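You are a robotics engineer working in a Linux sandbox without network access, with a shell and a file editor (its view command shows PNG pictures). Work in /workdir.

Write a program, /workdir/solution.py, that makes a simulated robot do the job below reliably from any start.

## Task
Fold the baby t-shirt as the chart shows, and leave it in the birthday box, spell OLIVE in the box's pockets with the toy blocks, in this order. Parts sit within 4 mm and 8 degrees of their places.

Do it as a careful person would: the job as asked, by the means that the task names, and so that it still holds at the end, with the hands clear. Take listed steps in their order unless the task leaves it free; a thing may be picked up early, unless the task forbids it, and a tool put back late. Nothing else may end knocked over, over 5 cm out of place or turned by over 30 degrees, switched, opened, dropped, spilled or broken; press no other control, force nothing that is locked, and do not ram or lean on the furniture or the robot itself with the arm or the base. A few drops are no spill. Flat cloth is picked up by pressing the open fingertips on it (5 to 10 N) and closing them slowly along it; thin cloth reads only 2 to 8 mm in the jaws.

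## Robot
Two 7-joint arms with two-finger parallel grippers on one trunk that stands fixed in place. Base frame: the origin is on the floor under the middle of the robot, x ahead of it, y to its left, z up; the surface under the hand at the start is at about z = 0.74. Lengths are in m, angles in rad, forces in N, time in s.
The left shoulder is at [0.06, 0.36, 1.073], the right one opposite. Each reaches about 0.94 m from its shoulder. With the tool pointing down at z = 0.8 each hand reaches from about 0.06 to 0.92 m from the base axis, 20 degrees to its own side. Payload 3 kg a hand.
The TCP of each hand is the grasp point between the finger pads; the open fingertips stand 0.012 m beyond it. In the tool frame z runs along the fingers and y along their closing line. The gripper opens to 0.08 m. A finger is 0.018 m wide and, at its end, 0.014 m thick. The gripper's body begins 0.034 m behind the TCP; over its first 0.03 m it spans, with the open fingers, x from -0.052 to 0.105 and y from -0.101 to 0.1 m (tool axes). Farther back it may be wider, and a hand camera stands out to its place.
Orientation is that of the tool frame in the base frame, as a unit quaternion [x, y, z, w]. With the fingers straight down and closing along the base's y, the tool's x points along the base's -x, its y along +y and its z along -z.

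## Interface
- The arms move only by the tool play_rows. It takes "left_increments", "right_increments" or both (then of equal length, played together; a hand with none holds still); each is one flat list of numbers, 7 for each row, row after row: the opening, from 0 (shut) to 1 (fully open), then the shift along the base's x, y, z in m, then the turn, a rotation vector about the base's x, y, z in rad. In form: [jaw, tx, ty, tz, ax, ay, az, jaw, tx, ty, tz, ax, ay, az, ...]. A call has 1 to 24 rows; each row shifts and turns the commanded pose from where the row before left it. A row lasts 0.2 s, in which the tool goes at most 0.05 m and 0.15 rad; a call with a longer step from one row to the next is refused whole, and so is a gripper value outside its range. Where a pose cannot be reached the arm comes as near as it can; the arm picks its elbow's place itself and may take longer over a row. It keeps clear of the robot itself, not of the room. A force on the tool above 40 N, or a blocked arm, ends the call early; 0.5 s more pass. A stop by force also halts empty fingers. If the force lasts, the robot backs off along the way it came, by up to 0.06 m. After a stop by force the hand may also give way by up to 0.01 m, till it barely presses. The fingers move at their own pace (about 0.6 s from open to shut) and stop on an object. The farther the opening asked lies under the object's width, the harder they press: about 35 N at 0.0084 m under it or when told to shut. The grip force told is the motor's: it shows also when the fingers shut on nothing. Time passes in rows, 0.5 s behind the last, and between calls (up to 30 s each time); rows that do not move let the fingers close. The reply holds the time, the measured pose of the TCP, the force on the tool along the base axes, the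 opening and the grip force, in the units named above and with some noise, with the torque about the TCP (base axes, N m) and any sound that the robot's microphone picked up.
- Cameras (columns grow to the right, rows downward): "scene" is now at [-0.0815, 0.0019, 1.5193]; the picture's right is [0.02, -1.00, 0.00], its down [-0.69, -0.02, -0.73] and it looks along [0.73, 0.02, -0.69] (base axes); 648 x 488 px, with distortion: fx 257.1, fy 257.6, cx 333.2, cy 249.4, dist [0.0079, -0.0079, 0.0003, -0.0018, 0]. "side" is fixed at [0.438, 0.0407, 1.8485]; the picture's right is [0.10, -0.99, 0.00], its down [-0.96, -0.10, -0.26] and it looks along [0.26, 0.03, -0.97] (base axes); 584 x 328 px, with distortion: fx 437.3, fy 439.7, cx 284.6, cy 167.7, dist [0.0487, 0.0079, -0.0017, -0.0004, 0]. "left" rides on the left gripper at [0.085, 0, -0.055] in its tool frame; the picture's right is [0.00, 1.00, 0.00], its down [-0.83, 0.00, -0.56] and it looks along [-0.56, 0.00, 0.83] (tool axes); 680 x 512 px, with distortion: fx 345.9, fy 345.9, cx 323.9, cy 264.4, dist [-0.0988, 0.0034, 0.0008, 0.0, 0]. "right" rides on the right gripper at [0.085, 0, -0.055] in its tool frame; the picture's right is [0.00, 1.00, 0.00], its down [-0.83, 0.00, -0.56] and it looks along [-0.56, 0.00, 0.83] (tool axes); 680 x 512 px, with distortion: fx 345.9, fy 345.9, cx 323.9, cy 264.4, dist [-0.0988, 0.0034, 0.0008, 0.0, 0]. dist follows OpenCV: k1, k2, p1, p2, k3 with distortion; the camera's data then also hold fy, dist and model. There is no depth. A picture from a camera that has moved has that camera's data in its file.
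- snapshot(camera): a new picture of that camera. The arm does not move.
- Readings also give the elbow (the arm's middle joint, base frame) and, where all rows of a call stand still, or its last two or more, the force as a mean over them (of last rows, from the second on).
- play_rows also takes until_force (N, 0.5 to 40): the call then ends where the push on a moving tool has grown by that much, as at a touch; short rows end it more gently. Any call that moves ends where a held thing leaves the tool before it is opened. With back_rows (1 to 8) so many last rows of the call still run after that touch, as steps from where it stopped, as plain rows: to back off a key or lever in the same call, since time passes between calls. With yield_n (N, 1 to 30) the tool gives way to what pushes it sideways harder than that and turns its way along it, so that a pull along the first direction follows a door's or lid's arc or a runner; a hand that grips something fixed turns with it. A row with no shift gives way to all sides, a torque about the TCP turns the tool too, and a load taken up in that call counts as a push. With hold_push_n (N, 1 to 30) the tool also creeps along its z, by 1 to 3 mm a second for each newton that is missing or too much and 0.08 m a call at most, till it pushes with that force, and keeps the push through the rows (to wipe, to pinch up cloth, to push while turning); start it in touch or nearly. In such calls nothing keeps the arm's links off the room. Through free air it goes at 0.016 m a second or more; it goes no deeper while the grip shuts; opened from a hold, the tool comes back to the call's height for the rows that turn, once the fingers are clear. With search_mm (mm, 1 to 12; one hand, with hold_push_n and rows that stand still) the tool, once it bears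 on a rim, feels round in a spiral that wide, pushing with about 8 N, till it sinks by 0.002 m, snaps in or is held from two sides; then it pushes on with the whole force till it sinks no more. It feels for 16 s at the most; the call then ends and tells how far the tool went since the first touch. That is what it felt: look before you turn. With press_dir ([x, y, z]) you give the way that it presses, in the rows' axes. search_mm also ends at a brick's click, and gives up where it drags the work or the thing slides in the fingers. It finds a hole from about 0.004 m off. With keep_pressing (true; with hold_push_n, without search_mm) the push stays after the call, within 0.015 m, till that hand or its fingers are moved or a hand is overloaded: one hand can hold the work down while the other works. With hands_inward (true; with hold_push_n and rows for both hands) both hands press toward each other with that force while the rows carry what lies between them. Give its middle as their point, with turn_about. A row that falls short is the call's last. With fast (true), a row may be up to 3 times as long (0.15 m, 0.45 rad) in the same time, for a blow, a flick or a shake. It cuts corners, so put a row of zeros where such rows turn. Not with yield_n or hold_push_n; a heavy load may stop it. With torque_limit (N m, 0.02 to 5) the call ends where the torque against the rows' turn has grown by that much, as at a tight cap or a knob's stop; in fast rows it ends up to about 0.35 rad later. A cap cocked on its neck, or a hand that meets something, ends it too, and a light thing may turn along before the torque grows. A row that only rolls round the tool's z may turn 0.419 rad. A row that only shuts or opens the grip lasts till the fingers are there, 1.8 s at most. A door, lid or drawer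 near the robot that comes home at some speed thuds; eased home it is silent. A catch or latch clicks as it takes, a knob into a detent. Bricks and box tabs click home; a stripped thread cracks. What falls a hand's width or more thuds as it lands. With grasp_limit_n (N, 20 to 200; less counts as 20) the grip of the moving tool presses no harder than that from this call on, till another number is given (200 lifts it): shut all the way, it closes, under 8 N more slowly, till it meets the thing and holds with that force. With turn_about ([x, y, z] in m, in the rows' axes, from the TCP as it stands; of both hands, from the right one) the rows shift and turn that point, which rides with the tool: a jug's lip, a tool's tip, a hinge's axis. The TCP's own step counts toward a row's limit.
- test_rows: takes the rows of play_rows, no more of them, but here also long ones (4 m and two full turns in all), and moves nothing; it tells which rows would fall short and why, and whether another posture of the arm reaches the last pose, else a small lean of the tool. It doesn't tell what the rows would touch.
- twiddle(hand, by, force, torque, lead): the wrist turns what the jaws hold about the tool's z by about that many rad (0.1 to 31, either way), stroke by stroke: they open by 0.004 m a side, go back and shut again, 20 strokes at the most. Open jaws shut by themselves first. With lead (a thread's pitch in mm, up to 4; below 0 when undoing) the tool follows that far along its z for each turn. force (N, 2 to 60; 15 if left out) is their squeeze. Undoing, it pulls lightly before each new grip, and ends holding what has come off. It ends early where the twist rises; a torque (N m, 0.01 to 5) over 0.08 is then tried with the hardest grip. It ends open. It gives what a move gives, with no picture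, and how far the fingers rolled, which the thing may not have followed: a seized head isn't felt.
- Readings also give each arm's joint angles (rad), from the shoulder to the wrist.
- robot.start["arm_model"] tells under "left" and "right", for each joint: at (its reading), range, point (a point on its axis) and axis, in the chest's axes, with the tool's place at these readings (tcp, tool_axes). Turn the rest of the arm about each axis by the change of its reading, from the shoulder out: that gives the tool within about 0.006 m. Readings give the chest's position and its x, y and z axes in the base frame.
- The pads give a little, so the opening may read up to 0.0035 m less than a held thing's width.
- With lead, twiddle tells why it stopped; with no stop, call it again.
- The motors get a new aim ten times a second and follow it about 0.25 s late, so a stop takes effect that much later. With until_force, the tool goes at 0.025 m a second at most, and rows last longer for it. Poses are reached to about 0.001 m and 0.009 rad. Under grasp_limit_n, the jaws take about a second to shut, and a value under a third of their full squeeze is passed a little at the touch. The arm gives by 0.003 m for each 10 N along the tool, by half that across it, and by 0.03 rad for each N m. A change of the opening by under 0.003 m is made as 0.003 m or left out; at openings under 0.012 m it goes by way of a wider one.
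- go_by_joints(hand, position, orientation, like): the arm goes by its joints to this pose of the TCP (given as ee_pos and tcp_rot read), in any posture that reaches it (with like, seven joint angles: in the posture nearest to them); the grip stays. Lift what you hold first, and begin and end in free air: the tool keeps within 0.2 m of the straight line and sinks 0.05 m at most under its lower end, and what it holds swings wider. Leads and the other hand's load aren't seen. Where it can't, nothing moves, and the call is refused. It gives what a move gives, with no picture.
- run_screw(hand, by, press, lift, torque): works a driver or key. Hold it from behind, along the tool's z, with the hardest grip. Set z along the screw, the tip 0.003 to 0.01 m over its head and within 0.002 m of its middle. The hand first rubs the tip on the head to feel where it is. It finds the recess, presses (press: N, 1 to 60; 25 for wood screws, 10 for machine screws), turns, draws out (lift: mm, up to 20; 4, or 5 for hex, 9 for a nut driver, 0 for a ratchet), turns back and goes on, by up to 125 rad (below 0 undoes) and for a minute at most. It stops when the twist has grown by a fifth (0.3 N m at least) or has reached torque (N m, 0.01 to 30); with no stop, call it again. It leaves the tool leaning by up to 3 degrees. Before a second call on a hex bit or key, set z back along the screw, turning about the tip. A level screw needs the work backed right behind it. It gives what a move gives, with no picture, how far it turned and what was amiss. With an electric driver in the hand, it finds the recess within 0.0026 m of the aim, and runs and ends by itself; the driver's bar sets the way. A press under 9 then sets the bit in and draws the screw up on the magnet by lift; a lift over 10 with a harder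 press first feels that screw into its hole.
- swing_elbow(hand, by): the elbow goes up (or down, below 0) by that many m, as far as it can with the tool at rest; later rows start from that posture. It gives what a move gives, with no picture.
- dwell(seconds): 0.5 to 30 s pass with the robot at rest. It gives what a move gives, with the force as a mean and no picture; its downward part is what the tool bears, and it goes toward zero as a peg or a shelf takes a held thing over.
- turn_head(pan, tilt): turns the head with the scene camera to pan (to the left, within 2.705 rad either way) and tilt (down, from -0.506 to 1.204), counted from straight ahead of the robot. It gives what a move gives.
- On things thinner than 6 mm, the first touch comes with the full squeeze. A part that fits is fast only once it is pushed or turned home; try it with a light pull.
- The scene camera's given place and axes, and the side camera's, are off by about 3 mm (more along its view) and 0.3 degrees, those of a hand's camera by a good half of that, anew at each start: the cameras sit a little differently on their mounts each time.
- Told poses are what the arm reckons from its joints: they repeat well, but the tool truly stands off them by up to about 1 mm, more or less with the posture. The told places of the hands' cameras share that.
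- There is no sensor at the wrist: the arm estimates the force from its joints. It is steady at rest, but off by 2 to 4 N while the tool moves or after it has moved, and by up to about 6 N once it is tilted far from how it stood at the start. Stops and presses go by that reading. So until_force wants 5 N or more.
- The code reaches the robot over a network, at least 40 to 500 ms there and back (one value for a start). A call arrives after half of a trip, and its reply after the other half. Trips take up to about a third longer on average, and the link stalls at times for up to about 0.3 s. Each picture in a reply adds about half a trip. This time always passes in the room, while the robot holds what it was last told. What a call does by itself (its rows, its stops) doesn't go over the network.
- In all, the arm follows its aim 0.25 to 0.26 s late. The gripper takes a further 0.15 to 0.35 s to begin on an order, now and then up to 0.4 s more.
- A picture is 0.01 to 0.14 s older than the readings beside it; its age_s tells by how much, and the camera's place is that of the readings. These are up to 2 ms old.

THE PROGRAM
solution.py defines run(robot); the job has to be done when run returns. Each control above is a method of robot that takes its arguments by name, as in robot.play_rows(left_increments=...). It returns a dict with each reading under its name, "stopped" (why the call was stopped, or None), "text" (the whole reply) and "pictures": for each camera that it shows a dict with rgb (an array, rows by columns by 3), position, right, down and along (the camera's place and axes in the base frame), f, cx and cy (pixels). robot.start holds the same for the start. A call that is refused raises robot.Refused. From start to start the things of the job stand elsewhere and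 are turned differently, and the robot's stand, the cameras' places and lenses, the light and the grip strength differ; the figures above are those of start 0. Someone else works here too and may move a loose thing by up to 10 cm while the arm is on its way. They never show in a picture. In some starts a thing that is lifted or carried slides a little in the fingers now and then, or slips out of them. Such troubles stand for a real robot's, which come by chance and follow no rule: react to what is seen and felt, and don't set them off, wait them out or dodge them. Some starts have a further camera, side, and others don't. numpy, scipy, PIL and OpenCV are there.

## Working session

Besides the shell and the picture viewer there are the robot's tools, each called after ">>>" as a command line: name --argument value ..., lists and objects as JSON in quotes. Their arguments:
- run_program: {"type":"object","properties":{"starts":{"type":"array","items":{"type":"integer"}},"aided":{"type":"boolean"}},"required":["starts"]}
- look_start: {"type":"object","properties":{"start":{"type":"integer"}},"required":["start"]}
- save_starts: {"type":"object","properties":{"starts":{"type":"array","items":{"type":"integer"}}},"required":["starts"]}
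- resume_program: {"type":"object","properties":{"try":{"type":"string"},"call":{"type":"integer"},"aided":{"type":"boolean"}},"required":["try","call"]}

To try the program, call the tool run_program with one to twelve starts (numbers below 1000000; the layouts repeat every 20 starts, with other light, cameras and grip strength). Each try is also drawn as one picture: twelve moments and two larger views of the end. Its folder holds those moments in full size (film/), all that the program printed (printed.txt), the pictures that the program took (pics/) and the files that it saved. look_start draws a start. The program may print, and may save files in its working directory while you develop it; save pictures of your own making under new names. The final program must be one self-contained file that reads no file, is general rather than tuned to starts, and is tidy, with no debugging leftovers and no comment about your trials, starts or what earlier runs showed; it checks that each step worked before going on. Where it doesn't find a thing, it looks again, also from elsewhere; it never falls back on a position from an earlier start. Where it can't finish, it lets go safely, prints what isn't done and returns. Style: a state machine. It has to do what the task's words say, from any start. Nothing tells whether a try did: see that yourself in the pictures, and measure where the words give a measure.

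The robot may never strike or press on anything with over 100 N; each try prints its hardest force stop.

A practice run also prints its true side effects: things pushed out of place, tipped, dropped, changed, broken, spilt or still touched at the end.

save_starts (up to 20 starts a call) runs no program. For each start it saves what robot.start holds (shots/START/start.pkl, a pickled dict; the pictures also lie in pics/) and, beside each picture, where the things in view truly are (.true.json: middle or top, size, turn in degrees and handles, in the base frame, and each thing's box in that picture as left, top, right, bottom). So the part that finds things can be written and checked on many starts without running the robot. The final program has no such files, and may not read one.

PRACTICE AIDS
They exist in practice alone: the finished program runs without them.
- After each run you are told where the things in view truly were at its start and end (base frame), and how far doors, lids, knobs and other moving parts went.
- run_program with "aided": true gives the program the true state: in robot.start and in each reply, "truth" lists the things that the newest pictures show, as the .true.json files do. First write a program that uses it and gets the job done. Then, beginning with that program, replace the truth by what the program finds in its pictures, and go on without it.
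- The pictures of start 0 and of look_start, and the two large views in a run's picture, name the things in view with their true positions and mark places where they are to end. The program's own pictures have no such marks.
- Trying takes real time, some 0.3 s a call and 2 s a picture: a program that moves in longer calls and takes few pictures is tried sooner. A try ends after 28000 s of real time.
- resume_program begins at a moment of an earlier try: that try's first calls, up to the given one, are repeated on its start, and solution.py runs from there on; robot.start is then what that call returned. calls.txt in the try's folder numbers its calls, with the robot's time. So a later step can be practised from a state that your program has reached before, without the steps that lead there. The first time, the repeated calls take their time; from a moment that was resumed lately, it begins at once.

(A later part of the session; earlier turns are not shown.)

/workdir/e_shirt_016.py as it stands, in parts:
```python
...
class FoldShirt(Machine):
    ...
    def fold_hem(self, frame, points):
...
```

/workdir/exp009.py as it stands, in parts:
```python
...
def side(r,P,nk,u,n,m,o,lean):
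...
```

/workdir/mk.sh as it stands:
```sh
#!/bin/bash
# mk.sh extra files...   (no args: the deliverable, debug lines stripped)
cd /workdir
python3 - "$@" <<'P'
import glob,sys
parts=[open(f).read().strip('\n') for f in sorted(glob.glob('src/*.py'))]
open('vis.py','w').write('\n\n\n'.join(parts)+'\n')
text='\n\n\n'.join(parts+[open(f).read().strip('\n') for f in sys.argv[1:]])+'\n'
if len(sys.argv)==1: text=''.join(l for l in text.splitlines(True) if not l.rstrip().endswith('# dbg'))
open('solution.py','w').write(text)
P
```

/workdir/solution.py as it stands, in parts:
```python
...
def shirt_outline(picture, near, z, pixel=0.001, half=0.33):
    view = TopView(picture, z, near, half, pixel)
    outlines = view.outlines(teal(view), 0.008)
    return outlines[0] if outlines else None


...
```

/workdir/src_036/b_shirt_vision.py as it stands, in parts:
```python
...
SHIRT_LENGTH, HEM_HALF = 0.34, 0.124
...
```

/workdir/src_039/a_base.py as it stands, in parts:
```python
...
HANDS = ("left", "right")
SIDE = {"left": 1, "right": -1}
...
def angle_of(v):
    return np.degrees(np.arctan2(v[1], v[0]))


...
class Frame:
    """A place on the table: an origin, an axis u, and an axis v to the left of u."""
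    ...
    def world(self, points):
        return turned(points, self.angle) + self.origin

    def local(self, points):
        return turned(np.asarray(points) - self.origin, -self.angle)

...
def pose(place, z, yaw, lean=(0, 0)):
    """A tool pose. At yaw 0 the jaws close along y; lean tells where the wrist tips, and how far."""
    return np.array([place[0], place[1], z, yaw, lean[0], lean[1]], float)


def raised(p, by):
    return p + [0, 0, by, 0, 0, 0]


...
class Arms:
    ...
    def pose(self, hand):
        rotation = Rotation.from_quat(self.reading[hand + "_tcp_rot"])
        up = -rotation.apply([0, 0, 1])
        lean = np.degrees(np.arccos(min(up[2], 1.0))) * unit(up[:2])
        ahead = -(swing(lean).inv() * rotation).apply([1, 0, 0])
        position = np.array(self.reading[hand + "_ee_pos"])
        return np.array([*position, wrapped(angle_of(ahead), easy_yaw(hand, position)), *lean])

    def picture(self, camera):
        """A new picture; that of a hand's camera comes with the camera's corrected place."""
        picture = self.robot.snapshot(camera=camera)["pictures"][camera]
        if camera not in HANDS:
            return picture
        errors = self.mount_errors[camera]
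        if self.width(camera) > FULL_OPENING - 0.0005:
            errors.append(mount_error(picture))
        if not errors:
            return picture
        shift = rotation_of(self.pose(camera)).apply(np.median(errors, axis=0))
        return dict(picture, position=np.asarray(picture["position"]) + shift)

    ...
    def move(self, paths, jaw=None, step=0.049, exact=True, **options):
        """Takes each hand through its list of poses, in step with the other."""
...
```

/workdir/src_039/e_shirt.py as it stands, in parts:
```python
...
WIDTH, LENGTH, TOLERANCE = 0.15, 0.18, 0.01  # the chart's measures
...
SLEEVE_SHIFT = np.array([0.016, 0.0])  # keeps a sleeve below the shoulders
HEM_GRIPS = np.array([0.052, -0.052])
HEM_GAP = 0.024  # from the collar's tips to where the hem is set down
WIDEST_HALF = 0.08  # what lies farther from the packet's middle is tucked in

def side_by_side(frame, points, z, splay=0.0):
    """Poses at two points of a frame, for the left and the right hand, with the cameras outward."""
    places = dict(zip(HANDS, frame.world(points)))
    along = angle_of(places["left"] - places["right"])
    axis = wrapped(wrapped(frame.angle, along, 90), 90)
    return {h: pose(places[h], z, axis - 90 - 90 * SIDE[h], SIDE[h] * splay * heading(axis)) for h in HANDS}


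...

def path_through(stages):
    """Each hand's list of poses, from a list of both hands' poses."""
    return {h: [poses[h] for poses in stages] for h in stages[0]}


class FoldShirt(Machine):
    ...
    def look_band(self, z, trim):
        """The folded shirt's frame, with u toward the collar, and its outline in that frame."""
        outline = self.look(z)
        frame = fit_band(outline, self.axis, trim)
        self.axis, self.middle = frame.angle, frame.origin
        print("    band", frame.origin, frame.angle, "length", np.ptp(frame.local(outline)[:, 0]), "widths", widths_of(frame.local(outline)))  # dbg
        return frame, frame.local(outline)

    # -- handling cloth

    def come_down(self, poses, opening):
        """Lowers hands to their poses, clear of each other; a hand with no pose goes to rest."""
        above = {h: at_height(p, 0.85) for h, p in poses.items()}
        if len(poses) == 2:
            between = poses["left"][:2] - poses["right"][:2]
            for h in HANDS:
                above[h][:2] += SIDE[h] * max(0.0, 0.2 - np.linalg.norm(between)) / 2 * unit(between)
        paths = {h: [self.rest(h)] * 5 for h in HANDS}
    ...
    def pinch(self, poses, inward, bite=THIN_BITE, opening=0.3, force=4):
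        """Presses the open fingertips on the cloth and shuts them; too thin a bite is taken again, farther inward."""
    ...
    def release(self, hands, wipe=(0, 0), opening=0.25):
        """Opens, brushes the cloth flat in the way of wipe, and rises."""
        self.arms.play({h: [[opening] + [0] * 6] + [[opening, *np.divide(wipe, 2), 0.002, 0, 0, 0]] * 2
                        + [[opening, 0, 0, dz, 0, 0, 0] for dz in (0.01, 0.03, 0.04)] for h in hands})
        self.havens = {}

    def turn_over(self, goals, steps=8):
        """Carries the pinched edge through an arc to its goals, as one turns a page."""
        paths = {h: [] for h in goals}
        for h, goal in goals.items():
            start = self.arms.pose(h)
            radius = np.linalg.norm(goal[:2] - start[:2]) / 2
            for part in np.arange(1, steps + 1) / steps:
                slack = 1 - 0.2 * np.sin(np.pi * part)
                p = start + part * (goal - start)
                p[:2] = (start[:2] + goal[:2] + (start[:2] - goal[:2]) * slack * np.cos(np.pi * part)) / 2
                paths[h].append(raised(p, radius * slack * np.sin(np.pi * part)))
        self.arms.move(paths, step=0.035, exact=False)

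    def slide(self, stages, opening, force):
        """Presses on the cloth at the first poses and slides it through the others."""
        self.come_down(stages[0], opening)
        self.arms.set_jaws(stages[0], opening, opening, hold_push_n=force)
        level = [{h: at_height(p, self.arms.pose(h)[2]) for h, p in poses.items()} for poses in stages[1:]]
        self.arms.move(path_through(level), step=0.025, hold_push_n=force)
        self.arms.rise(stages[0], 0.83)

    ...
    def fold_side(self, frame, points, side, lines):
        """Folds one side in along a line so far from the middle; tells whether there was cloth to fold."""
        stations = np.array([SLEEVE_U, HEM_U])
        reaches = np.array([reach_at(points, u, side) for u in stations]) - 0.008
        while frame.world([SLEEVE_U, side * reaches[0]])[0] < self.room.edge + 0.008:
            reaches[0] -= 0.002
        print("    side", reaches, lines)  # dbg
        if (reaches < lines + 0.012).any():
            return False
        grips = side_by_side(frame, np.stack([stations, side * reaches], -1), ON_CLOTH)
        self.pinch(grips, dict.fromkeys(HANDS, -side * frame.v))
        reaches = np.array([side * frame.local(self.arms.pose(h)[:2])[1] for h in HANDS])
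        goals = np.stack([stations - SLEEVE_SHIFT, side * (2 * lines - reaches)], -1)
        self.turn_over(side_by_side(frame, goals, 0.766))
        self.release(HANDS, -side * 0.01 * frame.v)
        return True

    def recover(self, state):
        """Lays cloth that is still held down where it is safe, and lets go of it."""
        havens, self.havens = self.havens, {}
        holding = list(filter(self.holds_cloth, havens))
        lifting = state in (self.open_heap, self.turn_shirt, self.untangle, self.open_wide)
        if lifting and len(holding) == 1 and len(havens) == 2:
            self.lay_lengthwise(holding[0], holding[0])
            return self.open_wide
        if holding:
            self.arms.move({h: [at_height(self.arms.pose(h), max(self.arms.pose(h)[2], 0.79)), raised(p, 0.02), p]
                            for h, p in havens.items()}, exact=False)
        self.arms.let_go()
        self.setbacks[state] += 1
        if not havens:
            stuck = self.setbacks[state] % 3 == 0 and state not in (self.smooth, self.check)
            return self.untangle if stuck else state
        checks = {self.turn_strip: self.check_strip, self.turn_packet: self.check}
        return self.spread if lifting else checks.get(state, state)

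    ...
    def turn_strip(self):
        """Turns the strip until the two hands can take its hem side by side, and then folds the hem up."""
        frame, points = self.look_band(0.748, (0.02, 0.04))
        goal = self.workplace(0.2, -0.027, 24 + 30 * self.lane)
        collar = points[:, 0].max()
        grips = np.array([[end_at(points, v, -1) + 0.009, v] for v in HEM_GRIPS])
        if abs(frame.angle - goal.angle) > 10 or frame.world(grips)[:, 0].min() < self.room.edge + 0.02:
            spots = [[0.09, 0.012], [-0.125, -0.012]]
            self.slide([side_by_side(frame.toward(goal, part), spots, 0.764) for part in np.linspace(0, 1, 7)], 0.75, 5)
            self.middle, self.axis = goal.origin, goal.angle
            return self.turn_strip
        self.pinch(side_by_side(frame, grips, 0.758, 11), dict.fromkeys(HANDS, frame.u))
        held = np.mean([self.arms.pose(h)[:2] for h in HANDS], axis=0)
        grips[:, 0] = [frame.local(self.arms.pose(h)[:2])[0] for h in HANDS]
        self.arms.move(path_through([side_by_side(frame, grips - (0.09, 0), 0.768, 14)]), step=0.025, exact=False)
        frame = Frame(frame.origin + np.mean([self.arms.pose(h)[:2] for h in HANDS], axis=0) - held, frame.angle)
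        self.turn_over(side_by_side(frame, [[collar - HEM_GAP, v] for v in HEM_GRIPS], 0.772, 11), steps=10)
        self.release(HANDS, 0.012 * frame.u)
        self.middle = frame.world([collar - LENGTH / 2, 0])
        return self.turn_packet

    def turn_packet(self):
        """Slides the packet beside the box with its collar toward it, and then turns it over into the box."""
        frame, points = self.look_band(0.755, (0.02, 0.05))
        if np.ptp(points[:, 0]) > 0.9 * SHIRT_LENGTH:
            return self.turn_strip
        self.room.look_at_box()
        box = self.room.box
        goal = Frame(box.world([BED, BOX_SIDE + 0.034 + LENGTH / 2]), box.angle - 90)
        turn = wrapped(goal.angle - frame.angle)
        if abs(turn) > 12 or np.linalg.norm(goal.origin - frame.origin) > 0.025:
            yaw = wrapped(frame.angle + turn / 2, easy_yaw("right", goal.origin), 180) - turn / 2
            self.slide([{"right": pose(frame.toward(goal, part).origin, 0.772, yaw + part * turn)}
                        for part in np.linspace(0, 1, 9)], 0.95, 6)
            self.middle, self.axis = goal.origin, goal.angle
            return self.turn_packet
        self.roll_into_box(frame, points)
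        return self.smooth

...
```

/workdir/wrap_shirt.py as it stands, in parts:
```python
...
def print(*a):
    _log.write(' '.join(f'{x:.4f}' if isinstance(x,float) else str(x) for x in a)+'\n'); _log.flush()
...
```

View /workdir/v/a.png

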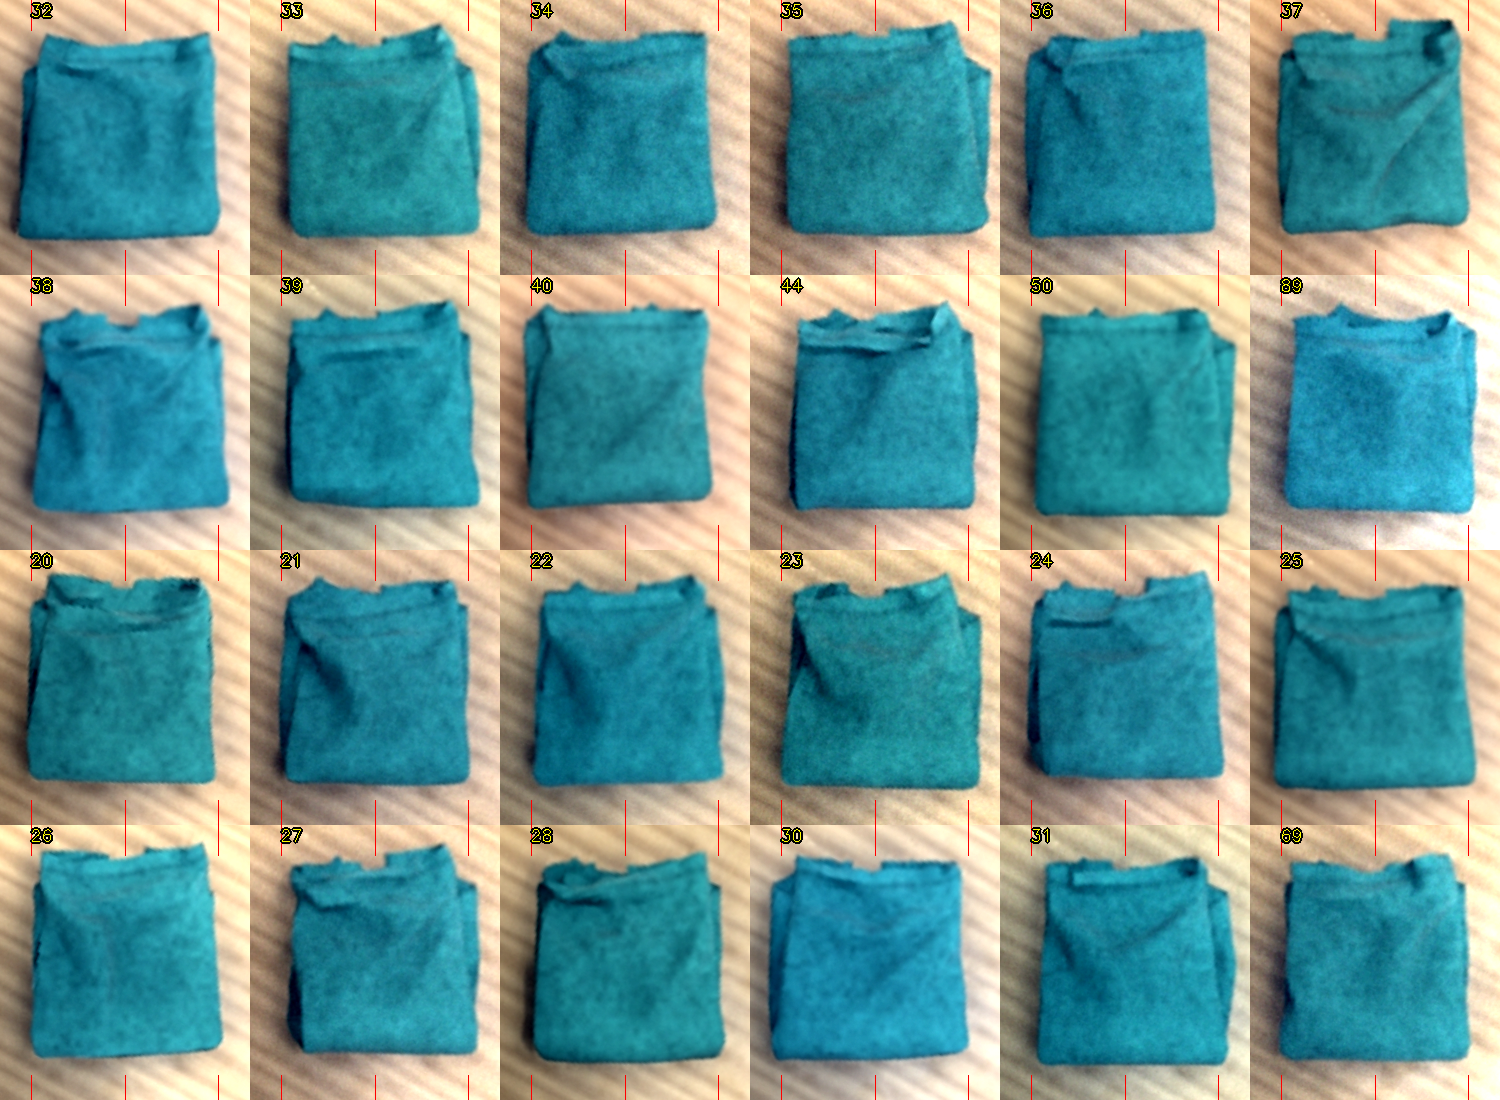

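```bash
cd /workdir && sed -n 262,282p src/e_shirt.py && python3 - <<'E'
s=open('src/e_shirt.py').read()
old=s[s.index('    def turn_over(self, goals, steps=8):'):s.index('    def slide(self, stages')]
s=s.replace(old,'''    def turn_over(self, starts, goals, parts):
        """Carries the pinched edge through parts of an arc from its starts to its goals, as one turns a page."""
        paths = {h: [on_arc(starts[h], goals[h], part) for part in parts] for h in goals}
        self.arms.move(paths, step=0.035, exact=False)

''')
s=s.replace('''def path_through(stages):''','''def on_arc(start, goal, part):
    """A pose on the arc from one pose to another. The arc is flattened, so that the cloth hangs slack."""
    radius, slack = np.linalg.norm(goal[:2] - start[:2]) / 2, 1 - 0.2 * np.sin(np.pi * part)
    p = start + part * (goal - start)
    p[:2] = (start[:2] + goal[:2] + (start[:2] - goal[:2]) * slack * np.cos(np.pi * part)) / 2
    return raised(p, radius * slack * np.sin(np.pi * part))


def path_through(stages):''')
s=s.replace('''        reaches = np.array([side * frame.local(self.arms.pose(h)[:2])[1] for h in HANDS])
        goals = np.stack([stations - SLEEVE_SHIFT, side * (2 * lines - reaches)], -1)
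        self.turn_over(side_by_side(frame, goals, 0.766))
''','''        starts = self.arms.poses()
        reaches = np.array([side * frame.local(starts[h][:2])[1] for h in HANDS])
        goals = np.stack([stations - SLEEVE_SHIFT, side * (2 * lines - reaches)], -1)
        self.turn_over(starts, side_by_side(frame, goals, 0.766), np.arange(1, 9) / 8)
''')
old=s[s.index('        self.pinch(side_by_side(frame, grips, 0.758, 11)'):s.index('    def turn_packet(self):')]
s=s.replace(old,'''        self.fold_hem(frame, grips, points[:, 0].max())
        return self.turn_packet

''')
s=s.replace('''        collar = points[:, 0].max()
        grips = np.array([[end_at''','''        grips = np.array([[end_at''')
s=s.replace('''    def recover(self, state):
        """Lays cloth''','''    def fold_hem(self, frame, grips, collar):
        """Draws the strip nearer by its hem and folds the hem up; a look from the top of the arc sets the aim."""
        def goals(aside):
            fold = Frame(frame.world([collar - HEM_GAP - HEM_HALF, 0]), frame.angle + angle_of([HEM_HALF, aside]))
            return side_by_side(fold, [[HEM_HALF, v] for v in HEM_GRIPS], 0.772, 11)

        self.pinch(side_by_side(frame, grips, 0.758, 11), dict.fromkeys(HANDS, frame.u))
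        held = self.arms.poses()
        grips = [[frame.local(held[h][:2])[0] - 0.09, v] for h, v in zip(HANDS, HEM_GRIPS)]
        self.arms.move(path_through([side_by_side(frame, grips, 0.768, 14)]), step=0.025, exact=False)
        starts = self.arms.poses()
        frame = Frame(frame.origin + np.mean([starts[h][:2] - held[h][:2] for h in HANDS], axis=0), frame.angle)
        self.turn_over(starts, goals(HEM_ASIDE), np.arange(1, 6) / 10)
        self.turn_over(starts, goals(HEM_ASIDE + self.drift_at(frame, collar - 0.055)), np.arange(6, 11) / 10)
        self.release(HANDS, 0.012 * frame.u)
        self.middle = frame.world([collar - LENGTH / 2, 0])

    def recover(self, state):
        """Lays cloth''')
s=s.replace('''    # -- handling cloth
''','''    def drift_at(self, frame, u):
        """How far the strip lies to the left of its frame at u. Each hand sees the edge on its own side."""
        edges = dict.fromkeys(HANDS, 0.0)
        for h in HANDS:
            outline = shirt_outline(self.arms.picture(h), frame.world([u, 0]), 0.745)
            if outline is not None:
                points = frame.local(outline)
                edges[h] = (SIDE[h] * points[np.abs(points[:, 0] - u) < 0.004, 1]).max(initial=0)
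        print("    drift", edges)  # dbg
        return (edges["left"] - edges["right"]) / 2 if abs(sum(edges.values()) - WIDTH) < 0.02 else 0.0

    # -- handling cloth
''')
s=s.replace('''HEM_GAP = 0.024  # from the collar's tips to where the hem is set down
''','''HEM_HALF = 0.155  # from the hem's grips to the fold
HEM_GAP = 0.024  # from the collar's tips to where the hem is set down
HEM_ASIDE = 0.007  # the hem is laid this far to the left, as it slips to the right when the packet turns over
''')
open('src/e_shirt.py','w').write(s)
s=open('src/a_base.py').read()
s=s.replace('''    def picture(self, camera):''','''    def poses(self):
        return {h: self.pose(h) for h in HANDS}

    def picture(self, camera):''')
open('src/a_base.py','w').write(s)
E
./mk.sh; python3 fake4.py "[1]" v > /tmp/new.txt; cp solution.py /tmp/sol_new.py; cp solution_039.py solution.py; python3 fake4.py "[1]" v > /tmp/old.txt; cp /tmp/sol_new.py solution.py; diff <(sed -E 's/^ +[0-9.]+ //' /tmp/old.txt | sed '/survey/q') <(sed -E 's/^ +[0-9.]+ //' /tmp/new.txt| sed '/survey/q') | head -50; awk 'length>120' solution.py; python3 -m pyflakes solution.py
```

```text
    def recover(self, state):
        """Lays cloth that is still held down where it is safe, and lets go of it."""
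        havens, self.havens = self.havens, {}
        holding = list(filter(self.holds_cloth, havens))
        lifting = state in (self.open_heap, self.turn_shirt, self.untangle, self.open_wide)
        if lifting and len(holding) == 1 and len(havens) == 2:
            self.lay_lengthwise(holding[0], holding[0])
            return self.open_wide
        if holding:
            self.arms.move({h: [at_height(self.arms.pose(h), max(self.arms.pose(h)[2], 0.79)), raised(p, 0.02), p]
                            for h, p in havens.items()}, exact=False)
        self.arms.let_go()
        self.setbacks[state] += 1
        if not havens:
            stuck = self.setbacks[state] % 3 == 0 and state not in (self.smooth, self.check)
            return self.untangle if stuck else state
        checks = {self.turn_strip: self.check_strip, self.turn_packet: self.check}
        return self.spread if lifting else checks.get(state, state)

    # -- states: spreadingTraceback (most recent call last):
  File "/workdir/fake4.py", line 71, in <module>
    for k in eval(sys.argv[1]): S.run(Fake(k))
                                ~~~~~^^^^^^^^^
  File "/workdir/solution.py", line 1679, in run
    arms.let_go()
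    ~~~~~~~~~~~^^
  File "/workdir/solution.py", line 240, in let_go
    self.play({h: [[min(1.0, self.width(h) / FULL_OPENING + 0.25)] + [0] * 6] for h in HANDS})
    ~~~~~~~~~^^^^^^^^^^^^^^^^^^^^^^^^^^^^^^^^^^^^^^^^^^^^^^^^^^^^^^^^^^^^^^^^^^^^^^^^^^^^^^^^^
  File "/workdir/solution.py", line 185, in play
    self.reading = self.robot.play_rows(**increments, **options)
                   ~~~~~~~~~~~~~~~~~~~~^^^^^^^^^^^^^^^^^^^^^^^^^
  File "/workdir/fake4.py", line 35, in play_rows
    if VERB: S.print('         ',f"{s.st['time_s']:.1f}",a.pose('left').round(3),a.pose('right').round(3),kw or '')
             ^^^^^^^
AttributeError: module 'solution' has no attribute 'print'
Traceback (most recent call last):
  File "/workdir/fake4.py", line 71, in <module>
    for k in eval(sys.argv[1]): S.run(Fake(k))
                                ~~~~~^^^^^^^^^
  File "/workdir/solution.py", line 1649, in run
    arms.let_go()
    ~~~~~~~~~~~^^
  File "/workdir/solution.py", line 237, in let_go
    self.play({h: [[min(1.0, self.width(h) / FULL_OPENING + 0.25)] + [0] * 6] for h in HANDS})
    ~~~~~~~~~^^^^^^^^^^^^^^^^^^^^^^^^^^^^^^^^^^^^^^^^^^^^^^^^^^^^^^^^^^^^^^^^^^^^^^^^^^^^^^^^^
  File "/workdir/solution.py", line 182, in play
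    self.reading = self.robot.play_rows(**increments, **options)
                   ~~~~~~~~~~~~~~~~~~~~^^^^^^^^^^^^^^^^^^^^^^^^^
  File "/workdir/fake4.py", line 35, in play_rows
    if VERB: S.print('         ',f"{s.st['time_s']:.1f}",a.pose('left').round(3),a.pose('right').round(3),kw or '')
             ^^^^^^^
AttributeError: module 'solution' has no attribute 'print'
python3.13: No module named pyflakes
```

```bash
cd /workdir && sed -i 's/S\.print(/print(/g' fake4.py && python3 fake4.py "[1]" v > /tmp/new.txt; cp solution_039.py solution.py; python3 fake4.py "[1]" v > /tmp/old.txt; ./mk.sh; diff <(sed -E 's/^ +[0-9.]+ //; s/^[0-9]+ s//' /tmp/old.txt | sed '/survey/q') <(sed -E 's/^ +[0-9.]+ //; s/^[0-9]+ s//' /tmp/new.txt| sed '/survey/q') | head -50; grep -c TWIST /tmp/new.txt; tail -2 /tmp/new.txt; awk 'length>120' solution.py; python3 - <<'E'
import re,ast
s=open('/workdir/solution.py').read()
names=set()
for n in ast.walk(ast.parse(s)):
    if isinstance(n,(ast.FunctionDef,ast.ClassDef)): names.add(n.name)
    if isinstance(n,ast.Name) and isinstance(n.ctx,ast.Store): names.add(n.id)
print([n for n in names if len(re.findall(r'\b'+n+r'\b',s))<2])
E
```

```text
79,82c79,84
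< [  0.748   0.092   0.772 -64.575  -4.723   9.935] [ 7.93000e-01 -2.00000e-03  7.72000e-01  1.15425e+02 -2.91600e+00
<  -1.36620e+01] 
< [  0.759   0.097   0.856 -64.575  -4.723   9.935] [ 8.04000e-01  3.00000e-03  8.56000e-01  1.15425e+02 -2.91600e+00
<  -1.36620e+01] 
---
> [ 6.0700e-01  2.8000e-02  8.9200e-01 -6.3282e+01 -5.5880e+00  1.1178e+01] [ 6.54000e-01 -6.50000e-02  8.94000e-01  1.16718e+02  5.58800e+00
>  -1.11780e+01] 
> [  0.743   0.097   0.772 -62.005  -5.163   9.713] [ 7.92000e-01  5.00000e-03  7.72000e-01  1.17995e+02 -3.33900e+00
>  -1.39520e+01] 
> [  0.754   0.102   0.856 -62.005  -5.163   9.713] [ 8.03000e-01  1.00000e-02  8.56000e-01  1.17995e+02 -3.33900e+00
>  -1.39520e+01] 
84,85c86,87
< [0.693 0.016 1.108 0.    9.364 1.432] [ 0.53  -0.292  0.95  90.    -0.    -0.   ] 
< [0.693 0.016 1.108 0.    9.364 1.432] [ 0.718 -0.294  1.004  0.    16.     0.   ] 
---
> [ 0.693  0.016  1.108 -0.     9.364  1.432] [ 0.53  -0.292  0.95  90.    -0.    -0.   ] 
> [ 0.693  0.016  1.108 -0.     9.364  1.432] [ 0.718 -0.294  1.004  0.    16.     0.   ] 
88c90
< [  0.53    0.388   0.95  -90.      0.     -0.   ] [ 7.09000e-01  1.50000e-02  7.72000e-01  2.05425e+02 -0.00000e+00
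---
> [  0.53    0.388   0.95  -90.     -0.     -0.   ] [ 7.09000e-01  1.50000e-02  7.72000e-01  2.05425e+02 -0.00000e+00
90c92
< [  0.53    0.388   0.95  -90.      0.     -0.   ] [ 7.09000e-01  1.50000e-02  7.72000e-01  2.05425e+02 -0.00000e+00
---
> [  0.53    0.388   0.95  -90.     -0.     -0.   ] [ 7.09000e-01  1.50000e-02  7.72000e-01  2.05425e+02 -0.00000e+00
92,93c94,95
< [  0.53    0.388   0.95  -90.      0.     -0.   ] [ 6.92e-01 -5.00e-02  7.72e-01  9.00e+01  0.00e+00  0.00e+00] {'hold_push_n': 6}
< [  0.53    0.388   0.95  -90.      0.     -0.   ] [ 6.92e-01 -5.00e-02  8.30e-01  9.00e+01  0.00e+00  0.00e+00] 
---
> [  0.53    0.388   0.95  -90.     -0.     -0.   ] [ 6.92e-01 -5.00e-02  7.72e-01  9.00e+01  0.00e+00  0.00e+00] {'hold_push_n': 6}
> [  0.53    0.388   0.95  -90.     -0.     -0.   ] [ 6.92e-01 -5.00e-02  8.30e-01  9.00e+01  0.00e+00  0.00e+00] 
95,100c97,102
< [  0.53    0.388   0.95  -90.      0.     -0.   ] [ 0.674 -0.05   1.108  0.    12.    -0.   ] 
< [  0.53    0.388   0.95  -90.      0.     -0.   ] [ 0.726 -0.3    1.004 -0.    16.    -0.   ] 
< [  0.53    0.388   0.95  -90.      0.     -0.   ] [0.692 0.03  0.766 0.    0.    0.   ] 
< [  0.53    0.388   0.95  -90.      0.     -0.   ] [0.692 0.03  0.766 0.    0.    0.   ] {'hold_push_n': 8}
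< [  0.53    0.388   0.95  -90.      0.     -0.   ] [  0.692  -0.378   0.768   0.      0.    -10.   ] 
< [  0.53    0.388   0.95  -90.      0.     -0.   ] [  0.692  -0.384   0.852   0.      0.    -10.   ] 
---
> [  0.53    0.388   0.95  -90.     -0.     -0.   ] [ 0.674 -0.05   1.108  0.    12.    -0.   ] 
> [  0.53    0.388   0.95  -90.     -0.     -0.   ] [ 0.726 -0.3    1.004 -0.    16.    -0.   ] 
> [  0.53    0.388   0.95  -90.     -0.     -0.   ] [0.692 0.03  0.766 0.    0.    0.   ] 
> [  0.53    0.388   0.95  -90.     -0.     -0.   ] [0.692 0.03  0.766 0.    0.    0.   ] {'hold_push_n': 8}
> [  0.53    0.388   0.95  -90.     -0.     -0.   ] [  0.692  -0.378   0.768   0.      0.    -10.   ] 
> [  0.53    0.388   0.95  -90.     -0.     -0.   ] [  0.692  -0.384   0.852   0.      0.    -10.   ] 
102,118c104,120
< [  0.53    0.388   0.95  -90.      0.     -0.   ] [  0.692  -0.384   0.852   0.      0.    -10.   ] 
< [  0.53    0.388   0.95  -90.      0.     -0.   ] [ 0.726 -0.3    1.004 -0.    16.    -0.   ] 
< [  0.53    0.388   0.95  -90.      0.     -0.   ] [ 0.692 -0.372  0.812 90.    -0.     0.   ] 
0
          322.6 [ 0.5   0.42  0.98  0.    0.   -0.  ] [ 0.726 -0.3    1.004 -0.    16.     0.   ] 
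Done.
[]
```

```bash
cd /workdir && rm -rf src_040 && cp -r src src_040 && cp solution.py solution_040.py
```

```text
(no output)
```

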